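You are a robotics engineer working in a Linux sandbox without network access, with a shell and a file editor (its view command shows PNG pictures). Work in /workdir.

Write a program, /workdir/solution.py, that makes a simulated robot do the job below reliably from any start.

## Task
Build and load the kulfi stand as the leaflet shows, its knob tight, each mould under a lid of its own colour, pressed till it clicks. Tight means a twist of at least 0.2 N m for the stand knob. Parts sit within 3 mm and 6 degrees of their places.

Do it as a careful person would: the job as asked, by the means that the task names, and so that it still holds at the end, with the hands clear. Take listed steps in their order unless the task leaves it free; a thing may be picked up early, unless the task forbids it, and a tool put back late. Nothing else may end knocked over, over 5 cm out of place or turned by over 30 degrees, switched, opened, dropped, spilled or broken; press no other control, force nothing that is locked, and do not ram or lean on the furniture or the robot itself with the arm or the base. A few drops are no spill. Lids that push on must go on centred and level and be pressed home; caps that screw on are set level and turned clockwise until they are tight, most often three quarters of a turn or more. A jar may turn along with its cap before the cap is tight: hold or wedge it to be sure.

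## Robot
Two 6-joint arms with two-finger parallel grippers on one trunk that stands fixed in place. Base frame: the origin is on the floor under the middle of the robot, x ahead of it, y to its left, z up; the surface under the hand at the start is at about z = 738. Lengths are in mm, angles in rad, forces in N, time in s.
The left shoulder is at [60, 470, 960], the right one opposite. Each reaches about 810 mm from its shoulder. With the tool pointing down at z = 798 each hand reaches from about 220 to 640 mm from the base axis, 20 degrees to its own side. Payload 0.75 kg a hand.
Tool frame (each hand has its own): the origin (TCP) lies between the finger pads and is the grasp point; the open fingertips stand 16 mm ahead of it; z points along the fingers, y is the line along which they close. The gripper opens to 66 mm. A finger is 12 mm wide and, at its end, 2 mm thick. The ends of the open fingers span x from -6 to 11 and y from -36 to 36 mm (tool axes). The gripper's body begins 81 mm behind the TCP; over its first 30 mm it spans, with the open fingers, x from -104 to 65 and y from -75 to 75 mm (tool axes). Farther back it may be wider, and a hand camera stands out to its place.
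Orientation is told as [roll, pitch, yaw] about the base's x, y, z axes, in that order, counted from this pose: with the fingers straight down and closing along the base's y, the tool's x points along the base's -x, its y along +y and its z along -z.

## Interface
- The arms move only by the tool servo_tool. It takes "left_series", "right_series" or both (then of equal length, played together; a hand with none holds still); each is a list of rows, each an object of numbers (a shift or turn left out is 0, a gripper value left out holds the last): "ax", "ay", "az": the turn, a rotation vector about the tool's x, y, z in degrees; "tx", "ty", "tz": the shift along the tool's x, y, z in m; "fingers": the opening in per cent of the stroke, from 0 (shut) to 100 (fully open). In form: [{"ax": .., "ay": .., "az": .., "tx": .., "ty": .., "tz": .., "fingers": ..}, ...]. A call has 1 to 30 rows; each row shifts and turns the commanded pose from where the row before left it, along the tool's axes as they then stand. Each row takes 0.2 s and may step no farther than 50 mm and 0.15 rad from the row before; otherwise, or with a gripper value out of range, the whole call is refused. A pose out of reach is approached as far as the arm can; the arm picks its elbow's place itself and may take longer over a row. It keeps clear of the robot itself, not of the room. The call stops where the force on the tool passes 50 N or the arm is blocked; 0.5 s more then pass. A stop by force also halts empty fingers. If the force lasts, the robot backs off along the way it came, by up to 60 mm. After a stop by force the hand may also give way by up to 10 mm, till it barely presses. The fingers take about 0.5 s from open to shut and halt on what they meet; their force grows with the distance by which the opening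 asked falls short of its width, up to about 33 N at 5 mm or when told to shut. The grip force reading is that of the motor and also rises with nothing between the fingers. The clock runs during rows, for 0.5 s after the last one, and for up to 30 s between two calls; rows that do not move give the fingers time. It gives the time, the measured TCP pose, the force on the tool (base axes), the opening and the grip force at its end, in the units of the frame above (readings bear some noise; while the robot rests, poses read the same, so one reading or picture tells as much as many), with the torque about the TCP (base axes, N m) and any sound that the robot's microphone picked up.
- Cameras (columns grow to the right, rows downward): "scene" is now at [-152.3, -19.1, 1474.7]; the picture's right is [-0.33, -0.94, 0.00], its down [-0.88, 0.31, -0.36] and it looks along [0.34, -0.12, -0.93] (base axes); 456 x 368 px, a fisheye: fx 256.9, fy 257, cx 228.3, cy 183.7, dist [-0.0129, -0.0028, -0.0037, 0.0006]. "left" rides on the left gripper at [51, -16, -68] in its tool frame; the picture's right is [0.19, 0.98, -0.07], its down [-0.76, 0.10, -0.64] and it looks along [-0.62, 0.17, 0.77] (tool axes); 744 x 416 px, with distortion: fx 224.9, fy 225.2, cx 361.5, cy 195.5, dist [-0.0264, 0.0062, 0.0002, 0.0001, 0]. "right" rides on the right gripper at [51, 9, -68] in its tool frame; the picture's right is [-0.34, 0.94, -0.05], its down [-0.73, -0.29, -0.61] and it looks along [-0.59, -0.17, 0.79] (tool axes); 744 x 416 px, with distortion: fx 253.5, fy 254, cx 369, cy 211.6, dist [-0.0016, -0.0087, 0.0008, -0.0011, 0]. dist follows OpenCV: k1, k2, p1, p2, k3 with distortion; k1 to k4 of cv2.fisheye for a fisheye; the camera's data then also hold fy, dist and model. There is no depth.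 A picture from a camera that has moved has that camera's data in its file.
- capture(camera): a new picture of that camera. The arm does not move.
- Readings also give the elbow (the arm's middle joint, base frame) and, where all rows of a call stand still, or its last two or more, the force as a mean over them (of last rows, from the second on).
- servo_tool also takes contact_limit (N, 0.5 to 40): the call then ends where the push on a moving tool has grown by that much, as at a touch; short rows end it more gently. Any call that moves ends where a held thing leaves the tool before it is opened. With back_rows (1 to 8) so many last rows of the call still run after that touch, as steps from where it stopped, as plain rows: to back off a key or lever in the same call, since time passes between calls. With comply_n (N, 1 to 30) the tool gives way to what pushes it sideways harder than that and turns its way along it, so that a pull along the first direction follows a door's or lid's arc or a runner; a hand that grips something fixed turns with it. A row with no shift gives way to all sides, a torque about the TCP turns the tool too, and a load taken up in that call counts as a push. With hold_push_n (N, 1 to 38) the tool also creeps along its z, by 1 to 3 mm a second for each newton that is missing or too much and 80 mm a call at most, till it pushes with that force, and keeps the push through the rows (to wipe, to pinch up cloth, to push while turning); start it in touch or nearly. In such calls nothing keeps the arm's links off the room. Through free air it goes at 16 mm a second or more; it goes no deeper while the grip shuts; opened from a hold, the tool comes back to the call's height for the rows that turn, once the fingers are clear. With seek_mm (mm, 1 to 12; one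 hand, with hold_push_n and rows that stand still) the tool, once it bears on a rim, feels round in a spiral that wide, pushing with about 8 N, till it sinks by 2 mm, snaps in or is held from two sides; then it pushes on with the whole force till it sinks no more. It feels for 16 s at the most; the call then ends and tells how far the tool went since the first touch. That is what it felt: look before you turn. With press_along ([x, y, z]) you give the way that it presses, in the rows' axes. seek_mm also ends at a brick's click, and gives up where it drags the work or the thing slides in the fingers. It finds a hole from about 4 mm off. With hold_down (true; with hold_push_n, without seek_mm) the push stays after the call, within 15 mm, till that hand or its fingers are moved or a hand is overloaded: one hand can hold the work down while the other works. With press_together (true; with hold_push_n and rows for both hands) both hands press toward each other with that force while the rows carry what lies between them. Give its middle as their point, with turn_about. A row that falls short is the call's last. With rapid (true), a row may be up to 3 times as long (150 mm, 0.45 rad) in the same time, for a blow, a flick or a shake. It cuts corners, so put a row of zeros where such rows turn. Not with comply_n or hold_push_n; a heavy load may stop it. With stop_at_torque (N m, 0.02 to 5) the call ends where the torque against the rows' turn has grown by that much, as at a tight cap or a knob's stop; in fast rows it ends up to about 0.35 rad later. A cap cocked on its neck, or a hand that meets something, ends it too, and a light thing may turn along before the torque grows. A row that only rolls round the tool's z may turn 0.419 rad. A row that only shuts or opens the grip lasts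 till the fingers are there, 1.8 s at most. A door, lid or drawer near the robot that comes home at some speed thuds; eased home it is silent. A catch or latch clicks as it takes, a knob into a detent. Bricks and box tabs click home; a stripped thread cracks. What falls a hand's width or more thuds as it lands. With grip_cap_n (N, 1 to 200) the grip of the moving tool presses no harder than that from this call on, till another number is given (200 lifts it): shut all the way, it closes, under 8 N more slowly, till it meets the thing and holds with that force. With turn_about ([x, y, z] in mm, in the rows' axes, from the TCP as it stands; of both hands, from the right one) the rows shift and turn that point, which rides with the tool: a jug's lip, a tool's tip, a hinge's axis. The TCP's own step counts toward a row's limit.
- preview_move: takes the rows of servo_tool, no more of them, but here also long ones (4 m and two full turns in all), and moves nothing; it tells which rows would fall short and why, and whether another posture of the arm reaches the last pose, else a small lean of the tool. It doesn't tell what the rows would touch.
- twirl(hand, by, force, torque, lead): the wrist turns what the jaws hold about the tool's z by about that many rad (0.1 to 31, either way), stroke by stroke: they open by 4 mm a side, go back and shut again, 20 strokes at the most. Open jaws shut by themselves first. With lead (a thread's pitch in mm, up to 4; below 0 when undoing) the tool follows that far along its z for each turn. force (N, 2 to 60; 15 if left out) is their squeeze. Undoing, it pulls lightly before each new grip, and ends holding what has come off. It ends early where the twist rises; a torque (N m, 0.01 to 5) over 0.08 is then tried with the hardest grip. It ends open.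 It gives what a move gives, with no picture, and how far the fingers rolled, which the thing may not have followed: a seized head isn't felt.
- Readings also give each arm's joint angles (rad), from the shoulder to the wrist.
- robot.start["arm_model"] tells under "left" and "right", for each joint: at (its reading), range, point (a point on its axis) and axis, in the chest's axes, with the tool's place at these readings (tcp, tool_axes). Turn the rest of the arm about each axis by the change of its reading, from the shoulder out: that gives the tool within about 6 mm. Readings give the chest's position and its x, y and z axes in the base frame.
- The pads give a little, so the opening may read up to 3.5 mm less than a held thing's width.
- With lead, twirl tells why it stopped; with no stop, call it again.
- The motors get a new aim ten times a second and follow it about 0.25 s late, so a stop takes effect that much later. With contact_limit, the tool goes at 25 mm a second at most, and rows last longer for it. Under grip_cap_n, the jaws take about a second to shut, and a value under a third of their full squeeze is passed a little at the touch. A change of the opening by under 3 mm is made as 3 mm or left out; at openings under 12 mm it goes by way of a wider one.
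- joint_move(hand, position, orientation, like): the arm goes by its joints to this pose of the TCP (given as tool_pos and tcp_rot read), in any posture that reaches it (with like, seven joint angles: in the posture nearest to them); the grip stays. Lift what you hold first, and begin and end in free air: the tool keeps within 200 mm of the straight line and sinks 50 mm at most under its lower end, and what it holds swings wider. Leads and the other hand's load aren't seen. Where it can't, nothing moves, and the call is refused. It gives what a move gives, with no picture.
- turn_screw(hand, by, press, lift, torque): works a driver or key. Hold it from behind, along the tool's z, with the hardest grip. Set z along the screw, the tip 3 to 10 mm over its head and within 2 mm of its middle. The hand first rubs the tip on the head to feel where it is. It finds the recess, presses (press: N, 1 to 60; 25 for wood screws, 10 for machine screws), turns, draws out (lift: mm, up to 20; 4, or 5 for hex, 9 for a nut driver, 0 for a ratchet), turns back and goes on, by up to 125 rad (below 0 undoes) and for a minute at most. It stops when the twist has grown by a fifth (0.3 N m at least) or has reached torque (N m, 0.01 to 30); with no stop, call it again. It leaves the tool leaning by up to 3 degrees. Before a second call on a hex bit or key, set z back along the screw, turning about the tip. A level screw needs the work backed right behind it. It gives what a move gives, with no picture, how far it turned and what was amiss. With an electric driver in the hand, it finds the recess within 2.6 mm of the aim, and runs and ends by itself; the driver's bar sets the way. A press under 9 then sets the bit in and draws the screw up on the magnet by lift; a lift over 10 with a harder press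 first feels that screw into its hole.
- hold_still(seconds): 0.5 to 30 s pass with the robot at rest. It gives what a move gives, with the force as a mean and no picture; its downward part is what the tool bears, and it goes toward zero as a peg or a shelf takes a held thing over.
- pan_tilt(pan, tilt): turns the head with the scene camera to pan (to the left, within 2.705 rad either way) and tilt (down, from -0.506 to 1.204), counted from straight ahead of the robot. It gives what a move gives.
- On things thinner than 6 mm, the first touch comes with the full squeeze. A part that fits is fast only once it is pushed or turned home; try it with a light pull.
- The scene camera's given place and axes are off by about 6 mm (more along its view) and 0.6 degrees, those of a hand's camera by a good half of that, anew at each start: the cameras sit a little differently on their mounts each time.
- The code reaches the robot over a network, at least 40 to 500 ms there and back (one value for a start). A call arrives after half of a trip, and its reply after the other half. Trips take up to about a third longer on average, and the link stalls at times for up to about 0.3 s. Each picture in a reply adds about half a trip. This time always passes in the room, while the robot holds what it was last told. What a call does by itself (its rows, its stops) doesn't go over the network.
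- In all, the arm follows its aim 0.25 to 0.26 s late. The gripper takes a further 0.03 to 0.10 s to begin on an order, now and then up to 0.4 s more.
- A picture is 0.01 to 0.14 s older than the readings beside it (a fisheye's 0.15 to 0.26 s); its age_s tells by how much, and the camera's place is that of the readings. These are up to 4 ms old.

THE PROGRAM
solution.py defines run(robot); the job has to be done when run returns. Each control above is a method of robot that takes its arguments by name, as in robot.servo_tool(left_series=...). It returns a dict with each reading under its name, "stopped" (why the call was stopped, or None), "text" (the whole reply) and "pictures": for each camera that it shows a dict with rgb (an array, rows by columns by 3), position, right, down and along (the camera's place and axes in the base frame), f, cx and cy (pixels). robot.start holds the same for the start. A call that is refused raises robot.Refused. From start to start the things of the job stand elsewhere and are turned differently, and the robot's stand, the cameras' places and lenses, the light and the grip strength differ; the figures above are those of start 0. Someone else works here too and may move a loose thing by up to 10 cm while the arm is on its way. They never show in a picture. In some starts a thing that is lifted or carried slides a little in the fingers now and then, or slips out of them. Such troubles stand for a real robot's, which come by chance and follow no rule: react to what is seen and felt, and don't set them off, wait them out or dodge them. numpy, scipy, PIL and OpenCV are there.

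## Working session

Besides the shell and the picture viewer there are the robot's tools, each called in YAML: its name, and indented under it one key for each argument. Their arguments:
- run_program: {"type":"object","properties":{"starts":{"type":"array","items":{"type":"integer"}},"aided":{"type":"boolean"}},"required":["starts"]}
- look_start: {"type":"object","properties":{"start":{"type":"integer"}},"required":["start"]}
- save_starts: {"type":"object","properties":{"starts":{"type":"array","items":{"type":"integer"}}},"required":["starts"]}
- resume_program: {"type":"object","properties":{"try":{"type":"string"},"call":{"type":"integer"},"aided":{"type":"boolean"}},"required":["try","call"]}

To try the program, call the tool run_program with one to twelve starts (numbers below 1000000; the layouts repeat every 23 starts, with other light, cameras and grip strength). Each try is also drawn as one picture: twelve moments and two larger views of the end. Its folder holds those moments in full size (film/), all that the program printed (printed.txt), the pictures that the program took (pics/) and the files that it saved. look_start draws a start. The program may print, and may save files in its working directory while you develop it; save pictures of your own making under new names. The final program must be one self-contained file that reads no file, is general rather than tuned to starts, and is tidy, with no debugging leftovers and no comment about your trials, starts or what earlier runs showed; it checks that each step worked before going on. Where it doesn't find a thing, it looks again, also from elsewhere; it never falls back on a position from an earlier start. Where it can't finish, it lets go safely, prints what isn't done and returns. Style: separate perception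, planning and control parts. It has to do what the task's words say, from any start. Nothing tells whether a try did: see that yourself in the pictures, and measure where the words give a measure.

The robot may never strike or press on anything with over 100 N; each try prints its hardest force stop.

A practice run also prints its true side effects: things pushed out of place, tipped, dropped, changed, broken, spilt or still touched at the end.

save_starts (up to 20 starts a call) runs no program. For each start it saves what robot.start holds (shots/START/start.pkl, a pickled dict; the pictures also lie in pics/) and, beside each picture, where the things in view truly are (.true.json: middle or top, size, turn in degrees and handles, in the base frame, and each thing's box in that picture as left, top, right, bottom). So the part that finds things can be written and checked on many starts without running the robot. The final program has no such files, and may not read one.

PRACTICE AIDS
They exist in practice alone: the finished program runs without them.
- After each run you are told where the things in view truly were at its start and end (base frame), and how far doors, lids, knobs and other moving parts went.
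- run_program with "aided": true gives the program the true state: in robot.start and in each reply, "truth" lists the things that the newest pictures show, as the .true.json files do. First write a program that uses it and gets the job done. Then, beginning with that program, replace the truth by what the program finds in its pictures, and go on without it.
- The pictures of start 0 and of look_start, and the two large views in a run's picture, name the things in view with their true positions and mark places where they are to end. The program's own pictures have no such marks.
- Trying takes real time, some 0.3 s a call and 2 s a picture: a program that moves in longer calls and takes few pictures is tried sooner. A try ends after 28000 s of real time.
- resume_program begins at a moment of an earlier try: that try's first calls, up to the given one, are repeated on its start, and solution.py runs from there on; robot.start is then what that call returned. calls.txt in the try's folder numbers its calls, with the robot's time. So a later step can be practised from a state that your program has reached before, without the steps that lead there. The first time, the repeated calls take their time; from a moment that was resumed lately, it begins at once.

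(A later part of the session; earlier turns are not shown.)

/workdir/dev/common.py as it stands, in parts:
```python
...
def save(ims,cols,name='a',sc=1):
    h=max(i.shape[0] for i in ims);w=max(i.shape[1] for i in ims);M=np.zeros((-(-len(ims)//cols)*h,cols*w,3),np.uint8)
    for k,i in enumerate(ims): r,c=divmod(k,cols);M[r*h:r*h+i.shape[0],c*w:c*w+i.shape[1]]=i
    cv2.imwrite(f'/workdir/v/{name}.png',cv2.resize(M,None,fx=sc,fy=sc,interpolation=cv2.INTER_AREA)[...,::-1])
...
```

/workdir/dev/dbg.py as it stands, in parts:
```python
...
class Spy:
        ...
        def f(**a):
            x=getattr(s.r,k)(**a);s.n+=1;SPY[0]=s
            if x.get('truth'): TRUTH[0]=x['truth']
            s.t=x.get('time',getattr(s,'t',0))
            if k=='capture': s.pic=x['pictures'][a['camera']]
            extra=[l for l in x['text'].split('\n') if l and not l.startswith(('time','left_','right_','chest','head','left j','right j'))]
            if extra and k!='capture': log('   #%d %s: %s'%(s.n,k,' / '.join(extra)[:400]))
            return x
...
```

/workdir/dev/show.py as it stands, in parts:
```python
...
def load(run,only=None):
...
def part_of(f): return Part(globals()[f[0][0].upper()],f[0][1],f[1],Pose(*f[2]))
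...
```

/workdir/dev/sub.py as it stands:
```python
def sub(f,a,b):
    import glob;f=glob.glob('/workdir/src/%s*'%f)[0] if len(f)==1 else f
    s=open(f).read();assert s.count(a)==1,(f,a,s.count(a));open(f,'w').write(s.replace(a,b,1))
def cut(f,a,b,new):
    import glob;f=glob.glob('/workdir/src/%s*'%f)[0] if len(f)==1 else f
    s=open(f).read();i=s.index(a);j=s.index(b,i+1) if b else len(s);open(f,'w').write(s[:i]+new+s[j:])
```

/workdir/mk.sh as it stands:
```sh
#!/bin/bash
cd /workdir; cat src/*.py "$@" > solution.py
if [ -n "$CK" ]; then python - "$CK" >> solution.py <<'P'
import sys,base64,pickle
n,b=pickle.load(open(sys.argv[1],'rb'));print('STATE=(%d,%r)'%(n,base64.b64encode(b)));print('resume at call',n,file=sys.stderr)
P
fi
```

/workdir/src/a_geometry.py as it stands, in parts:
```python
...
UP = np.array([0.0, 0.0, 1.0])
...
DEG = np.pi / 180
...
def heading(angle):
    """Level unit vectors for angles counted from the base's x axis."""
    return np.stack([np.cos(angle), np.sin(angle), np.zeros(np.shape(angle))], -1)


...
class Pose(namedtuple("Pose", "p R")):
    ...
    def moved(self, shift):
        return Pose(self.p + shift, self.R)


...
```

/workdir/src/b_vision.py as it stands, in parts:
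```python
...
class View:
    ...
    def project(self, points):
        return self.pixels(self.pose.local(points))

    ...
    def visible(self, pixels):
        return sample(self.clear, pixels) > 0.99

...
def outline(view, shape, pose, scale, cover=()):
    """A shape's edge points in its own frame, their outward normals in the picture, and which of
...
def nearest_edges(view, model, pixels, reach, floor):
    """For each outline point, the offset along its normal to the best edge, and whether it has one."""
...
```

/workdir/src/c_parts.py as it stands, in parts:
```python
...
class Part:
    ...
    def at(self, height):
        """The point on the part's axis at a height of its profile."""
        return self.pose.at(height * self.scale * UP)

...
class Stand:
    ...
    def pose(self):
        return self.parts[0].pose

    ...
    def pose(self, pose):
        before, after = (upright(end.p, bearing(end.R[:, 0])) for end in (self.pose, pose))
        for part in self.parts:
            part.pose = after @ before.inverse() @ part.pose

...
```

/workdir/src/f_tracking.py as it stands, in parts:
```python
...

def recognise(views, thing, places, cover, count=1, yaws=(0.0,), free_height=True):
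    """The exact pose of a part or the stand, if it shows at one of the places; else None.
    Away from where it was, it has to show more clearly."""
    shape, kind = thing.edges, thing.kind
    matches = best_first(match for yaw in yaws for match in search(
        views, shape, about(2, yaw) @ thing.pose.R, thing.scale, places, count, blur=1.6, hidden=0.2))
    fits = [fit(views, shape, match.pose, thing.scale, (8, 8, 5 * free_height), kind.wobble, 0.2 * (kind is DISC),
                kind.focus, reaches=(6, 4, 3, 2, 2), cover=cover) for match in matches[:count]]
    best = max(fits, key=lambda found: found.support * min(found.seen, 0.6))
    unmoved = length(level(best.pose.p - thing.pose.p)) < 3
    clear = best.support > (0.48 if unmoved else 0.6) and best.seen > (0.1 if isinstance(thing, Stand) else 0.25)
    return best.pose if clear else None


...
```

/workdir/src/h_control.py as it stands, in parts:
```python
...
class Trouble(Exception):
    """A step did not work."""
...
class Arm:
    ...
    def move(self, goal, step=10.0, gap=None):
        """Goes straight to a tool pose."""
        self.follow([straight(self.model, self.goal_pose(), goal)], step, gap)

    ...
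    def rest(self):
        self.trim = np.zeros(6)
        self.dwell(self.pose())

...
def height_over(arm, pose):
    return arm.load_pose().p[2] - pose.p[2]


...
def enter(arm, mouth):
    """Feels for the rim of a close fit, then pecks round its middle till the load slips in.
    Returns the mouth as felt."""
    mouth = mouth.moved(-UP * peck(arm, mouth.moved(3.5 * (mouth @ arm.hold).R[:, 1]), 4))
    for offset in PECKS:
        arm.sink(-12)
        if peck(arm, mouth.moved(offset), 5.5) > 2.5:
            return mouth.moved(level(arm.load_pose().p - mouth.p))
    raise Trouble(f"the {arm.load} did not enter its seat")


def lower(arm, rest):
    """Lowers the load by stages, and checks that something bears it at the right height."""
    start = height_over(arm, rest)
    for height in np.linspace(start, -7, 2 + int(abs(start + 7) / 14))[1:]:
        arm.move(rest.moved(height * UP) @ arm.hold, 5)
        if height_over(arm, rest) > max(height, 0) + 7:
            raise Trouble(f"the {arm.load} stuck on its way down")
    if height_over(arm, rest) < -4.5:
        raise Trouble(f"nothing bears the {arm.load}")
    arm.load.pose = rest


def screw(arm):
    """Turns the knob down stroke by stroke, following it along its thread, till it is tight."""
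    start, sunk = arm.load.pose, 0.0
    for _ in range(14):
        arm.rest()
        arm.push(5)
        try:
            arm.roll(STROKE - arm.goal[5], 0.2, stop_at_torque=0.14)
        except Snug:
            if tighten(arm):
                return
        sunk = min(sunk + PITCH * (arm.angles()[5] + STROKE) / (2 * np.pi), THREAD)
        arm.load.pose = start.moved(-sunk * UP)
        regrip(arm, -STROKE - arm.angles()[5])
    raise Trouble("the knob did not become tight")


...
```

```bash
cd /workdir && sed -n '/take r/,$p' runs/029_start12/out.txt | grep -v settle | cut -c1-125 | sed 's/recognise //; s/ calls//;s/gap 2.\..//'
```

```text
  take r 4 #101 [ 466.6 -116.7  753.2]  M 0.06 Fz 4 lean 1 T ([458.0, -116.0, 780.0], 0, 756.0)
  fit find_hold tube [104] sup 0.90 seen 0.74 p [328.2  23.7 855.3] d [-0.8  0.2  1.1] ax [-0.5  0.2]
  fit stand [104] sup 0.95 seen 0.60 p [327.5  24.3 743.9] d [-0.7 -0.4  0. ] ax [ 0. -0.]
CK aim 104 t=148
== circle
   peck #107 [324.8  26.6 836.4]  M 0.05 Fz 6
   peck #110 [327.   24.3 833. ]  M 0.00 Fz 3
  enter r 6 #110 [327.   24.3 833. ]  M 0.00 Fz 3 to [327.6  24.3 833.6]
     down [  0.6   1.  -11.6] #111 [327.5  25.3 824.8]  M 0.07 Fz 16
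     1.5 [  0.7   0.9 -11.5] #112 [327.7  25.2 824.9]  M 0.00 Fz -5
     3 [  0.9   1.  -11.2] #113 [327.9  25.2 825.2]  M 0.00 Fz -7
     5 [  0.8  -0.2 -13.5] #114 [327.7  24.1 822.9]  M 0.07 Fz 0
  fit find_hold tube [116] sup 0.95 seen 0.74 p [326.   24.4 860.8] d [-0.3 -0.3  0.3] ax [0.3 0. ]
  fit stand [116] sup 0.95 seen 0.61 p [327.   24.3 743.9] d [-0.5  0.   0. ] ax [ 0.1 -0. ]
([317.0, 25.0, 885.0], 1, 861.0) ([318.0, 24.0, 793.0], 0, 748.0)
== twist
   peck #118 [324.6  27.8 836.7]  M 0.00 Fz 8
   peck #123 [326.5  23.6 831.9]  M -0.07 Fz -1
  enter r 7 #123 [326.5  23.6 831.9]  M -0.07 Fz -1 to [327.1  24.3 833.6]
     down [  0.    1.1 -11.5] #124 [326.5  24.7 825.1]  M 0.06 Fz -1
     0.2 [  0.4  -0.2 -12.9] #125 [326.8  23.4 823.7]  M -0.02 Fz -1
     -0.2 [  1.4   0.9 -11.7] #126 [327.8  24.5 824.9]  M 0.05 Fz -1
     0.2 [  0.2  -0.  -14.1] #127 [326.7  23.6 822.5]  M -0.04 Fz -1
  fit find_hold tube [129] sup 0.92 seen 0.74 p [326.6  24.4 866.1] d [0.  0.1 0. ] ax [-0.3 -0.6]
  fit stand [129] sup 0.93 seen 0.62 p [327.3  24.3 743.9] d [0.3 0.  0. ] ax [ 0.1 -0. ]
([318.0, 25.0, 891.0], 0, 867.0) ([318.0, 24.0, 793.0], 0, 748.0)
== zig
   peck #134 [324.5  27.7 836.8]  M 0.01 Fz 15
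   peck #137 [326.2  24.1 832.6]  M 0.01 Fz 4
  enter r 8 #137 [326.2  24.1 832.6]  M 0.01 Fz 4 to [327.3  24.3 833.6]
     down [  1.    1.3 -11.5] #138 [327.2  25.3 825.2]  M 0.05 Fz -0
     0 [  1.2   1.3 -11.5] #139 [327.4  25.4 825.2]  M -0.03 Fz 3
     180 [  0.6   0.8 -12.7] #140 [326.8  24.9 824. ]  M 0.06 Fz 0
     90 [  0.8   1.3 -16.6] #141 [327.   25.4 820.2]  M -0.01 Fz -2
  fit find_hold tube [143] sup 0.90 seen 0.74 p [326.3  24.1 859.9] d [-0.1 -0.1 -0.1] ax [-0.1 -0.4]
  fit stand [143] sup 0.97 seen 0.61 p [327.4  25.4 743.9] d [0.1 1.1 0. ] ax [ 0. -0.]
([318.0, 24.0, 885.0], 0, 861.0) ([319.0, 25.0, 793.0], 0, 748.0)
== push
   peck #145 [324.3  28.2 836.7]  M -0.01 Fz 6
   peck #148 [326.8  24.3 831.2]  M 0.04 Fz 2
  enter r 5 #148 [326.8  24.3 831.2]  M 0.04 Fz 2 to [327.4  25.4 833.6]
     down [  0.1   0.6 -13.5] #149 [327.   24.9 823.2]  M 0.04 Fz 1
     5 [  0.3  -0.2 -19.4] #151 [327.2  24.2 817.3]  M 0.03 Fz 1
  fit find_hold tube [154] sup 0.90 seen 0.74 p [325.2  25.9 862.2] d [-0.  -0.   0.1] ax [-0.2 -0.7]
  fit stand [154] sup 0.90 seen 0.60 p [327.4  25.5 743.9] d [0.1 0.1 0. ] ax [ 0. -0.]
([316.0, 26.0, 887.0], 0, 863.0) ([319.0, 25.0, 793.0], 0, 748.0)
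== circle
   peck #159 [325.   30.  836.6]  M -0.04 Fz 4
   peck #165 [327.   24.  827.2]  M -0.02 Fz -2
  enter r 11 #165 [327.   24.  827.2]  M -0.02 Fz -2 to [327.5  25.5 833.6]
     down [  0.6   1.8 -10. ] #166 [327.6  25.7 826.5]  M 0.04 Fz 2
     1.5 [ -0.1   1.2 -12.9] #167 [326.8  25.1 823.7]  M -0.01 Fz -5
  fit find_hold tube [169] sup 0.88 seen 0.74 p [326.2  25.5 861.2] d [ 0.  -0.  -0.1] ax [-0.1 -0.2]
  fit stand [169] sup 0.92 seen 0.61 p [327.5  25.1 743.9] d [ 0.  -0.3  0. ] ax [ 0. -0.]
([317.0, 26.0, 886.0], 0, 862.0) ([319.0, 25.0, 793.0], 0, 748.0)
== twist
   peck #174 [323.5  28.6 836.8]  M 0.04 Fz 13
   peck #178 [326.7  24.2 830.7]  M 0.05 Fz 5
  enter r 9 #178 [326.7  24.2 830.7]  M 0.05 Fz 5 to [327.5  25.1 833.6]
     down [  0.1   1.3 -11.7] #179 [326.8  25.5 825. ]  M 0.00 Fz 2
     0.2 [  0.1   1.  -11.9] #180 [326.8  25.2 824.8]  M -0.04 Fz 3
     -0.2 [  0.2   0.4 -13.7] #181 [326.9  24.5 823.1]  M 0.05 Fz -1
     0.2 [  0.1   0.4 -17.2] #182 [326.9  24.5 819.5]  M -0.09 Fz -1
  fit find_hold tube [184] sup 0.88 seen 0.74 p [323.5  24.1 860.4] d [-0.   0.  -0.1] ax [ 0.2 -0.2]
  fit stand [184] sup 0.88 seen 0.62 p [327.5  25.2 743.9] d [0. 0. 0.] ax [ 0.1 -0. ]
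([315.0, 24.0, 885.0], 0, 861.0) ([319.0, 25.0, 793.0], 0, 748.0)
== zig
   peck #189 [323.2  28.2 836.6]  M 0.00 Fz 7
   peck #192 [326.9  23.9 830.8]  M 0.02 Fz 1
  enter r 8 #192 [326.9  23.9 830.8]  M 0.02 Fz 1 to [327.5  25.2 833.6]
     down [  0.1   1.6 -11.8] #193 [327.   25.5 824.8]  M 0.00 Fz 3
     0 [  0.5   1.8 -11.8] #194 [327.5  25.7 824.8]  M -0.07 Fz 4
     180 [ -0.    0.7 -13.6] #195 [326.9  24.6 823. ]  M 0.03 Fz -1
     90 [  0.1   1.4 -18.6] #196 [327.   25.3 818. ]  M -0.06 Fz -1
  fit find_hold tube [198] sup 0.92 seen 0.74 p [326.3  23.6 857.4] d [ 0.   0.  -0.1] ax [ 0.1 -0. ]
  fit stand [198] sup 0.93 seen 0.60 p [327.6  25.7 743.9] d [0.1 0.5 0. ] ax [ 0.1 -0. ]
([317.0, 24.0, 882.0], 0, 858.0) ([319.0, 26.0, 793.0], 0, 748.0)
```

```bash
cd /workdir/dev && python - <<'E'
from sub import *
cut('h','def lower','def screw','''def lower(arm, rest):
    """Lowers the load by stages, and checks that something bears it at the right height."""
    while True:
        height = max(height_over(arm, rest) - 14, -7)
        arm.move(rest.moved(height * UP) @ arm.hold, 5)
        if height_over(arm, rest) > max(height, 0) + 6:
            jiggle(arm, rest)
        elif height == -7:
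            break
    if height_over(arm, rest) < -4.5:
        raise Trouble(f"nothing bears the {arm.load}")
    arm.load.pose = rest


def jiggle(arm, rest):
    """Frees a load that has caught on a ledge, by leaning it lightly to all sides."""
    caught = height_over(arm, rest)
    for way in heading(np.array([180, 0, 90, 270, 135, 315, 225, 45]) * DEG):
        arm.move(rest.moved(rest.R @ way * 4.5 + (caught - 5) * UP) @ arm.hold, 4)
        if height_over(arm, rest) < caught - 1.5:
            return
    raise Trouble(f"the {arm.load} stuck on its way down")


''')
sub('h','mouth.moved(offset), 5.5)','mouth.moved(offset), 6)')
E
cd ..
./mk.sh dev/dbg.py; (for i in $(seq 200); do echo $(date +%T) $(free -m | awk 'NR==2{print $3}') $(ps -eo rss,pcpu,comm --sort=-rss | awk 'NR>1&&NR<8{printf "%d/%s ",$1/1024,$2}'); sleep 15; done > /tmp/mem.log 2>&1 &) ; cat > dev/lg.sh <<'E'
#!/bin/bash
# lg.sh RUN from-pattern [to-pattern]
sed -n "/$2/,/${3:-^END}/p" /workdir/runs/$1/out.txt | grep -v "settle\|^CK" | awk '!(/ fit /&&/sup 0.[0-2]/)' | sed 's/recognise //; s/ calls//;s/  */ /g' | uniq -w 44 | cut -c1-150
E
chmod +x dev/lg.sh
```

```text
(no output)
```

run_program:
  starts: [18,100,101,102,103,105]
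  aided: true

```text
start 18: the program ran to its end; ended at 1774 s after 789 calls; force stops 0; side effects: none; picture: runs/030_start18/film.png
truly, at the start (base frame, mm): kulfi stand base middle [516.0, 60.0, 793.0], turned -94.0 degrees; spacer tube middle [472.0, -169.0, 781.0], turned -170.0 degrees; mould holder disc middle [652.0, -184.0, 766.0], turned -157.0 degrees; mango kulfi mould middle [606.0, 356.0, 808.0], turned 38.0 degrees; pistachio kulfi mould middle [692.0, 423.0, 808.0], turned 51.0 degrees; rose kulfi mould middle [666.0, 265.0, 808.0], turned -99.0 degrees; mango kulfi mould middle [619.0, 434.0, 808.0], turned -134.0 degrees; pistachio kulfi mould middle [593.0, 277.0, 808.0], turned 116.0 degrees; rose kulfi mould middle [679.0, 344.0, 808.0], turned 76.0 degrees; stand knob middle [477.0, -260.0, 770.0], turned 49.0 degrees; yellow mould lid middle [528.0, 299.0, 768.0], turned 42.0 degrees; green mould lid middle [479.0, 462.0, 768.0], turned 135.0 degrees; pink mould lid middle [536.0, 380.0, 768.0], turned 115.0 degrees; yellow mould lid middle [436.0, 312.0, 768.0], turned 95.0 degrees; green mould lid middle [552.0, 450.0, 768.0], turned -153.0 degrees; pink mould lid middle [441.0, 372.0, 768.0], turned 26.0 degrees
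truly, at the end (base frame, mm): kulfi stand base middle [322.0, 20.0, 793.0], turned -63.0 degrees; mould holder disc middle [322.0, 21.0, 816.0], turned -112.0 degrees; mango kulfi mould middle [298.0, -41.0, 810.0], turned -8.0 degrees; pistachio kulfi mould middle [281.0, 73.0, 810.0], turned -42.0 degrees; rose kulfi mould middle [257.0, 12.0, 810.0], turned -129.0 degrees; mango kulfi mould middle [347.0, 81.0, 810.0], turned -174.0 degrees; pistachio kulfi mould middle [363.0, -31.0, 810.0], turned 80.0 degrees; rose kulfi mould middle [387.0, 30.0, 810.0], turned 34.0 degrees; stand knob middle [322.0, 20.0, 840.0], turned -157.0 degrees; yellow mould lid middle [347.0, 82.0, 866.0], turned 11.0 degrees; green mould lid middle [363.0, -31.0, 866.0], turned 74.0 degrees; pink mould lid middle [257.0, 12.0, 866.0], turned 64.0 degrees; yellow mould lid middle [298.0, -41.0, 866.0], turned 48.0 degrees; green mould lid middle [281.0, 73.0, 866.0], turned 154.0 degrees; pink mould lid middle [387.0, 30.0, 866.0], turned -11.0 degrees; mould board middle [579.0, 360.0, 768.0], turned -99.0 degrees
#256 Fitting the knob: stopped in row 6 (right hand): the held thing left the tool; the commanded pose is now the m
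#785 ALL DONE

start 100: the program ran to its end; ended at 1058 s after 437 calls; force stops 0; side effects: none; picture: runs/030_start100/film.png
truly, at the start (base frame, mm): kulfi stand base middle [537.0, 30.0, 780.0], turned -79.0 degrees; spacer tube middle [448.0, -187.0, 761.0], turned -40.0 degrees; mould holder disc middle [654.0, -305.0, 755.0], turned -115.0 degrees; mango kulfi mould middle [621.0, 259.0, 795.0], turned 110.0 degrees; rose kulfi mould middle [687.0, 181.0, 795.0], turned -6.0 degrees; pistachio kulfi mould middle [694.0, 330.0, 795.0], turned -44.0 degrees; mango kulfi mould middle [625.0, 333.0, 795.0], turned -143.0 degrees; rose kulfi mould middle [691.0, 255.0, 795.0], turned 143.0 degrees; pistachio kulfi mould middle [618.0, 184.0, 795.0], turned -21.0 degrees; stand knob middle [504.0, -298.0, 759.0], turned 43.0 degrees; yellow mould lid middle [546.0, 194.0, 757.0], turned -109.0 degrees; pink mould lid middle [557.0, 268.0, 757.0], turned -64.0 degrees; green mould lid middle [465.0, 401.0, 753.0], turned -123.0 degrees; yellow mould lid middle [479.0, 191.0, 757.0], turned 114.0 degrees; pink mould lid middle [470.0, 305.0, 757.0], turned -100.0 degrees; green mould lid middle [552.0, 399.0, 754.0], turned -137.0 degrees
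truly, at the end (base frame, mm): kulfi stand base middle [310.0, 24.0, 780.0], turned -99.0 degrees; mould holder disc middle [310.0, 23.0, 802.0], turned -93.0 degrees; mango kulfi mould middle [621.0, 259.0, 795.0], turned 110.0 degrees; rose kulfi mould middle [687.0, 181.0, 795.0], turned -6.0 degrees; pistachio kulfi mould middle [694.0, 330.0, 795.0], turned -44.0 degrees; mango kulfi mould middle [625.0, 333.0, 795.0], turned -143.0 degrees; rose kulfi mould middle [297.0, -122.0, 787.0], turned 90.0 degrees; pistachio kulfi mould middle [365.0, 50.0, 797.0], turned -44.0 degrees; stand knob middle [310.0, 24.0, 824.0], turned -177.0 degrees; yellow mould lid middle [546.0, 194.0, 757.0], turned -109.0 degrees; pink mould lid middle [557.0, 268.0, 757.0], turned -64.0 degrees; green mould lid middle [465.0, 401.0, 753.0], turned -122.0 degrees; yellow mould lid middle [478.0, 191.0, 757.0], turned 114.0 degrees; pink mould lid middle [470.0, 305.0, 757.0], turned -100.0 degrees; green mould lid middle [552.0, 400.0, 754.0], turned -138.0 degrees
#245 Fitting the knob: the knob is gone.
#332 Fitting the pink mould: the stand is no longer where it was.
#345 Fitting the pink mould: the stand is no longer where it was.
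#358 Fitting the pink mould: the stand is no longer where it was.
#371 Fitting the pink mould: the stand is no longer where it was.
#384 Fitting the pink mould: the stand is no longer where it was.
#397 Fitting the pink mould: the stand is no longer where it was.
#410 Fitting the pink mould: the stand is no longer where it was.
#423 Fitting the pink mould: the stand is no longer where it was.
#423 STOP the pink mould could not be fitted

start 101: the program ran to its end; ended at 1768 s after 833 calls; force stops 0; side effects: none; picture: runs/030_start101/film.png
truly, at the start (base frame, mm): kulfi stand base middle [470.0, 22.0, 786.0], turned -99.0 degrees; spacer tube middle [438.0, -325.0, 775.0], turned -62.0 degrees; mould holder disc middle [553.0, -266.0, 763.0], turned 160.0 degrees; pistachio kulfi mould middle [634.0, 346.0, 799.0], turned 69.0 degrees; mango kulfi mould middle [559.0, 287.0, 799.0], turned -170.0 degrees; rose kulfi mould middle [613.0, 208.0, 799.0], turned -102.0 degrees; pistachio kulfi mould middle [549.0, 218.0, 799.0], turned -121.0 degrees; mango kulfi mould middle [570.0, 355.0, 799.0], turned 100.0 degrees; rose kulfi mould middle [623.0, 277.0, 799.0], turned 146.0 degrees; stand knob middle [379.0, -231.0, 766.0], turned -69.0 degrees; green mould lid middle [398.0, 377.0, 761.0], turned 144.0 degrees; yellow mould lid middle [494.0, 229.0, 764.0], turned 14.0 degrees; pink mould lid middle [490.0, 287.0, 764.0], turned 22.0 degrees; green mould lid middle [496.0, 357.0, 764.0], turned -115.0 degrees; yellow mould lid middle [404.0, 178.0, 761.0], turned -27.0 degrees; pink mould lid middle [429.0, 304.0, 764.0], turned -1.0 degrees
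truly, at the end (base frame, mm): 
#252 Fitting the knob: the knob is gone.
#666 Fitting the yellow lid: the stand is no longer where it was.
#679 Fitting the yellow lid: the stand is no longer where it was.
#692 Fitting the yellow lid: the stand is no longer where it was.
#727 Fitting the yellow lid: the stand is no longer where it was.
#738 Fitting the yellow lid: stopped in row 9 (left hand): the held thing left the tool; the commanded pose is now 
#779 Fitting the yellow lid: the fingers missed the yellow lid.
#805 Fitting the yellow lid: the fingers missed the yellow lid.
#829 Fitting the yellow lid: the fingers missed the yellow lid.
#829 STOP the yellow lid could not be fitted

start 102: the program ran to its end; ended at 961 s after 375 calls; force stops 0; side effects: kulfi mould5 is still touched; picture: runs/030_start102/film.png
truly, at the start (base frame, mm): kulfi stand base middle [514.0, 14.0, 790.0], turned -90.0 degrees; spacer tube middle [454.0, -347.0, 778.0], turned 70.0 degrees; mould holder disc middle [562.0, -268.0, 764.0], turned 121.0 degrees; pistachio kulfi mould middle [649.0, 349.0, 805.0], turned -56.0 degrees; mango kulfi mould middle [577.0, 272.0, 805.0], turned -137.0 degrees; rose kulfi mould middle [649.0, 195.0, 805.0], turned 140.0 degrees; pistachio kulfi mould middle [577.0, 195.0, 805.0], turned -126.0 degrees; mango kulfi mould middle [577.0, 349.0, 805.0], turned 14.0 degrees; rose kulfi mould middle [649.0, 272.0, 805.0], turned -152.0 degrees; stand knob middle [380.0, -233.0, 768.0], turned -68.0 degrees; green mould lid middle [439.0, 368.0, 766.0], turned -75.0 degrees; yellow mould lid middle [477.0, 168.0, 766.0], turned -112.0 degrees; pink mould lid middle [517.0, 277.0, 766.0], turned -139.0 degrees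; green mould lid middle [510.0, 339.0, 766.0], turned -17.0 degrees; yellow mould lid middle [396.0, 208.0, 763.0], turned 109.0 degrees; pink mould lid middle [438.0, 279.0, 766.0], turned -103.0 degrees
truly, at the end (base frame, mm): kulfi stand base middle [322.0, 26.0, 790.0], turned -59.0 degrees; spacer tube middle [322.0, 26.0, 780.0], turned 101.0 degrees; mould holder disc middle [322.0, 26.0, 812.0], turned 151.0 degrees; mango kulfi mould middle [577.0, 272.0, 805.0], turned -137.0 degrees; rose kulfi mould middle [649.0, 195.0, 805.0], turned 140.0 degrees; pistachio kulfi mould middle [577.0, 195.0, 805.0], turned -126.0 degrees; rose kulfi mould middle [378.0, -4.0, 876.0], turned 169.0 degrees; stand knob middle [322.0, 26.0, 835.0], turned -42.0 degrees; green mould lid middle [439.0, 368.0, 766.0], turned -75.0 degrees; yellow mould lid middle [477.0, 168.0, 766.0], turned -112.0 degrees; pink mould lid middle [517.0, 277.0, 766.0], turned -139.0 degrees; green mould lid middle [510.0, 339.0, 766.0], turned -17.0 degrees; yellow mould lid middle [396.0, 208.0, 763.0], turned 109.0 degrees; pink mould lid middle [438.0, 279.0, 766.0], turned -103.0 degrees; lid board middle [512.0, -262.0, 760.0], turned -80.0 degrees; mould board middle [551.0, 272.0, 766.0], turned -90.0 degrees
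#282 Fitting the pink mould: the stand is no longer where it was.
#295 Fitting the pink mould: the stand is no longer where it was.
#308 Fitting the pink mould: the stand is no longer where it was.
#321 Fitting the pink mould: the stand is no longer where it was.
#334 Fitting the pink mould: the stand is no longer where it was.
#347 Fitting the pink mould: the stand is no longer where it was.
#360 Fitting the pink mould: the stand is no longer where it was.
#373 Fitting the pink mould: the stand is no longer where it was.
#373 STOP the pink mould could not be fitted

start 103: the program ran to its end; ended at 3826 s after 1259 calls; force stops 0; side effects: none; picture: runs/030_start103/film.png
truly, at the start (base frame, mm): kulfi stand base middle [423.0, 17.0, 772.0], turned -24.0 degrees; spacer tube middle [445.0, -284.0, 761.0], turned 36.0 degrees; mould holder disc middle [577.0, -292.0, 747.0], turned -136.0 degrees; mango kulfi mould middle [619.0, 242.0, 787.0], turned 120.0 degrees; rose kulfi mould middle [691.0, 168.0, 787.0], turned 151.0 degrees; pistachio kulfi mould middle [687.0, 319.0, 787.0], turned 36.0 degrees; mango kulfi mould middle [617.0, 318.0, 787.0], turned -82.0 degrees; rose kulfi mould middle [689.0, 244.0, 787.0], turned -117.0 degrees; pistachio kulfi mould middle [620.0, 166.0, 787.0], turned -17.0 degrees; stand knob middle [394.0, -302.0, 751.0], turned 0.0 degrees; yellow mould lid middle [560.0, 155.0, 749.0], turned 75.0 degrees; pink mould lid middle [543.0, 226.0, 749.0], turned -152.0 degrees; green mould lid middle [455.0, 348.0, 747.0], turned -126.0 degrees; yellow mould lid middle [483.0, 155.0, 749.0], turned -96.0 degrees; pink mould lid middle [438.0, 259.0, 746.0], turned -45.0 degrees; green mould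 lid middle [550.0, 324.0, 749.0], turned 94.0 degrees
truly, at the end (base frame, mm): kulfi stand base middle [322.0, 15.0, 772.0], turned -99.0 degrees; mould holder disc middle [322.0, 15.0, 794.0], turned -172.0 degrees; mango kulfi mould middle [346.0, 72.0, 789.0], turned 99.0 degrees; rose kulfi mould middle [284.0, 65.0, 789.0], turned 1.0 degrees; pistachio kulfi mould middle [260.0, 6.0, 789.0], turned 3.0 degrees; mango kulfi mould middle [298.0, -44.0, 789.0], turned -118.0 degrees; rose kulfi mould middle [361.0, -34.0, 789.0], turned 170.0 degrees; stand knob middle [322.0, 15.0, 817.0], turned -128.0 degrees; yellow mould lid middle [302.0, 196.0, 741.0], turned 83.0 degrees; pink mould lid middle [284.0, 65.0, 842.0], turned 171.0 degrees; green mould lid middle [384.0, 24.0, 842.0], turned 130.0 degrees; yellow mould lid middle [298.0, -44.0, 842.0], turned -179.0 degrees; pink mould lid middle [361.0, -34.0, 842.0], turned 46.0 degrees; green mould lid middle [252.0, 21.0, 839.0], turned 42.0 degrees; lid board middle [531.0, -280.0, 743.0], turned -99.0 degrees
#558 Fitting the yellow lid: the stand is no longer where it was.
#687 Fitting the pink lid: the pink lid is no longer where it was.
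#765 Fitting the yellow lid: the stand is no longer where it was.
#839 Fitting the yellow lid: the stand was not found.
#911 Fitting the yellow lid: the stand was not found.
#966 Fitting the yellow lid: the stand is no longer where it was.
#1040 Fitting the yellow lid: the stand was not found.
#1112 Fitting the yellow lid: the stand was not found.
#1168 Fitting the yellow lid: the stand is no longer where it was.
#1242 Fitting the yellow lid: the stand was not found.
#1242 STOP the yellow lid could not be fitted

start 105: the program ran to its end; ended at 1919 s after 862 calls; force stops 0; side effects: none; picture: runs/030_start105/film.png
truly, at the start (base frame, mm): kulfi stand base middle [479.0, 14.0, 790.0], turned -87.0 degrees; spacer tube middle [443.0, -228.0, 779.0], turned -97.0 degrees; mould holder disc middle [575.0, -335.0, 766.0], turned -40.0 degrees; rose kulfi mould middle [628.0, 163.0, 805.0], turned -127.0 degrees; mango kulfi mould middle [581.0, 252.0, 805.0], turned 2.0 degrees; pistachio kulfi mould middle [667.0, 305.0, 805.0], turned 25.0 degrees; rose kulfi mould middle [647.0, 234.0, 805.0], turned -58.0 degrees; mango kulfi mould middle [601.0, 323.0, 805.0], turned -138.0 degrees; pistachio kulfi mould middle [562.0, 181.0, 805.0], turned 23.0 degrees; stand knob middle [393.0, -307.0, 770.0], turned 172.0 degrees; pink mould lid middle [522.0, 278.0, 768.0], turned 48.0 degrees; yellow mould lid middle [496.0, 212.0, 768.0], turned -139.0 degrees; green mould lid middle [420.0, 393.0, 760.0], turned 53.0 degrees; pink mould lid middle [459.0, 289.0, 768.0], turned 110.0 degrees; yellow mould lid middle [436.0, 222.0, 768.0], turned 120.0 degrees; green mould lid middle [543.0, 343.0, 768.0], turned -29.0 degrees
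truly, at the end (base frame, mm): kulfi stand base middle [309.0, 29.0, 790.0], turned -67.0 degrees; mould holder disc middle [309.0, 29.0, 812.0], turned -6.0 degrees; rose kulfi mould middle [345.0, 78.0, 807.0], turned -127.0 degrees; mango kulfi mould middle [285.0, 85.0, 807.0], turned -44.0 degrees; pistachio kulfi mould middle [249.0, 34.0, 807.0], turned -13.0 degrees; stand knob middle [309.0, 29.0, 833.0], turned 34.0 degrees; pink mould lid middle [304.0, 193.0, 760.0], turned 18.0 degrees; yellow mould lid middle [285.0, 85.0, 858.0], turned -170.0 degrees; green mould lid middle [371.0, 24.0, 858.0], turned 8.0 degrees; pink mould lid middle [274.0, -21.0, 858.0], turned 63.0 degrees; yellow mould lid middle [335.0, -26.0, 858.0], turned 91.0 degrees; green mould lid middle [249.0, 34.0, 858.0], turned -82.0 degrees; lid board middle [488.0, -273.0, 762.0], turned -65.0 degrees; mould board middle [558.0, 259.0, 768.0], turned -105.0 degrees
#446 Fitting the pink mould: the pink mould is no longer where it was.
#715 Fitting the pink lid: the stand is no longer where it was.
#728 Fitting the pink lid: the stand is no longer where it was.
#741 Fitting the pink lid: the stand is no longer where it was.
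#776 Fitting the pink lid: the stand is no longer where it was.
#789 Fitting the pink lid: the stand is no longer where it was.
#802 Fitting the pink lid: the stand is no longer where it was.
#835 Fitting the pink lid: the stand is no longer where it was.
#848 Fitting the pink lid: the stand is no longer where it was.
#848 STOP the pink lid could not be fitted
```

```bash
cd /workdir && tail -qn 1 runs/030_start*/out.txt; awk 'NR<12||NR%20==0' /tmp/mem.log
```

```text
END t=1058 real 1031
END t=1768 real 1695
END t=960 real 957
END t=3826 real 4535
END t=1919 real 1817
END t=1774 real 1655
01:24:09 337 14/0.4 13/0.2 3/0.0 3/0.0 3/0.0 2/0.0
01:24:24 338 14/0.4 13/0.2 3/0.0 3/0.0 3/0.0 2/0.0
01:24:39 317 14/0.4 13/0.2 3/0.0 3/0.0 3/0.0 2/0.0
01:24:54 680 145/16.6 139/12.6 122/14.0 91/4.4 16/0.2 14/0.4
01:25:09 852 136/24.2 136/30.3 136/23.3 135/23.6 135/25.6 17/0.2
01:25:24 874 136/23.6 136/15.5 136/18.0 136/15.1 135/15.4 91/4.1
01:25:39 1459 247/12.3 247/13.8 247/12.1 247/12.4 136/15.5 136/27.7
01:25:54 1527 247/12.3 247/9.8 247/10.8 247/9.7 247/10.0 136/17.2
01:26:09 2002 355/14.6 353/13.3 353/13.4 247/9.9 247/8.9 247/13.5
01:26:24 2306 379/18.8 370/19.0 363/17.8 354/12.7 353/12.5 247/10.7
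01:26:39 2471 380/16.7 377/17.0 375/17.5 374/18.0 370/16.7 353/11.9
01:28:54 2473 381/9.4 380/9.4 380/10.1 378/9.2 376/9.6 369/10.1
01:33:55 2436 381/5.0 380/4.9 380/4.8 378/4.9 376/5.1 339/5.0
01:38:55 2134 339/7.2 335/4.1 326/4.7 320/4.3 319/4.5 312/7.6
01:43:55 1516 335/3.3 321/4.0 320/3.7 297/3.8 16/0.2 15/0.2
01:48:55 1542 336/3.6 330/4.6 320/3.1 317/5.8 16/0.2 15/0.2
01:53:56 948 336/4.9 334/8.0 15/0.2 15/0.1 14/0.2 14/0.4
01:58:56 669 355/9.6 15/0.1 14/0.4 13/0.2 4/0.0 3/0.0
02:03:57 673 400/13.3 15/0.1 14/0.2 14/0.4 4/0.0 3/0.0
02:08:57 641 356/17.1 15/0.1 14/0.4 13/0.2 4/0.0 3/0.0
02:13:57 627 355/18.7 15/0.1 14/0.4 13/0.2 4/0.0 3/0.0
```

```bash
cd /workdir
for s in 100 101 102 103 105; do echo "-- $s"; grep -B5 -m1 "stand is no longer" runs/030_start$s/out.txt | grep -v settle | sed 's/recognise //' | cut -c1-120 | head -3; done; cd dev; cat > multi.py <<'E'
from show import *
ims=[]
for a in sys.argv[2:]:
    r,n=a.split(':');k=int(n.strip('r'));V,M=load(r,[k]);v=V[k];im=v.rgb.astype(np.uint8);F=[f for f in v.rec['fits'] if f[0]]
    bs=[i for i,f in enumerate(F) if f[0][0]=='base'];F=F[:bs[1]] if len(bs)>1 else F;P=[part_of(f) for f in F]
    if 'r' not in n:
      for p in P:
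        sh=[e for e in p.edges if isinstance(e,Ring)];o=outline(v,sh,p.pose,p.scale,P);px=v.project(p.pose.at(o.points));off,ok=nearest_edges(v,o,px,2,1.5)
        for q,e,g,d in zip(px,o.exposed&v.visible(px),ok,off):
            if e: cv2.circle(im,tuple((q*16).astype(int).tolist()),20,(0,0,255) if g and abs(d)<.9 else (255,0,0),-1,cv2.LINE_AA,4)
    cv2.putText(im,a,(2,12),0,.45,(255,255,0));ims.append(im[:330,100:640])
save(ims,int(sys.argv[1]))
E
python multi.py 2 030_start100:332 030_start102:282 030_start101:666 030_start105:715
```

```text
-- 100
  fit find_hold pink mould [332] sup 0.88 seen 0.69 p [363.8  -7.4 817.2] d [0.6 0.6 0.5] ax [ 0.5 -0.1]
  fit stand [332] sup 0.87 seen 0.09 p [313.3  24.6 735.6] d [ 0.1 -0.4  0. ] ax [-0. -0.]
  fit stand [332] sup 0.87 seen 0.09 p [313.3  24.6 735.6] d [ 0.1 -0.4  0. ] ax [-0. -0.]
-- 101
  fit find_hold yellow lid [666] sup 0.87 seen 0.64 p [356.7  97.1 867.9] d [ 0.5  0.2 -0.6] ax [-1.9  0.7]
  fit stand [666] sup 0.40 seen 0.24 p [308.    9.9 744.7] d [-0.6 -0.7  0. ] ax [0.1 0.1]
  fit stand [666] sup 0.39 seen 0.24 p [308.   10.  744.7] d [-0.5  1.4  0. ] ax [0.1 0.1]
-- 102
  fit find_hold pink mould [282] sup 0.79 seen 0.69 p [374.3  -8.4 829.2] d [ 0.2 -1.3  0.6] ax [-0.7  1. ]
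  fit stand [282] sup 0.79 seen 0.08 p [319.2  22.5 745.6] d [ 0.1 -0.1 -0. ] ax [ 0. -0.]
  fit stand [282] sup 0.79 seen 0.08 p [319.2  22.5 745.6] d [ 0.1 -0.1 -0. ] ax [ 0. -0.]
-- 103
  fit find_hold yellow lid [558] sup 0.91 seen 0.64 p [343.2 -21.7 855.5] d [-0.2  0.  -0.1] ax [3.1 2.9]
  fit stand [558] sup 0.43 seen 0.23 p [321.3  14.7 731.2] d [0.5 0.4 0. ] ax [0.2 0.1]
  fit stand [558] sup 0.43 seen 0.23 p [321.3  14.7 731.2] d [0.5 0.4 0. ] ax [0.2 0.1]
-- 105
  fit find_hold pink lid [715] sup 0.96 seen 0.67 p [388.1 118.3 876.9] d [ 0.4  0.2 -0.3] ax [0.1 0.4]
  fit stand [715] sup 0.46 seen 0.25 p [309.7  33.7 747.2] d [0.2 2.8 0. ] ax [ 0.1 -0.1]
  fit stand [715] sup 0.46 seen 0.25 p [309.7  33.7 747.2] d [0.2 2.8 0. ] ax [ 0.1 -0.1]
```

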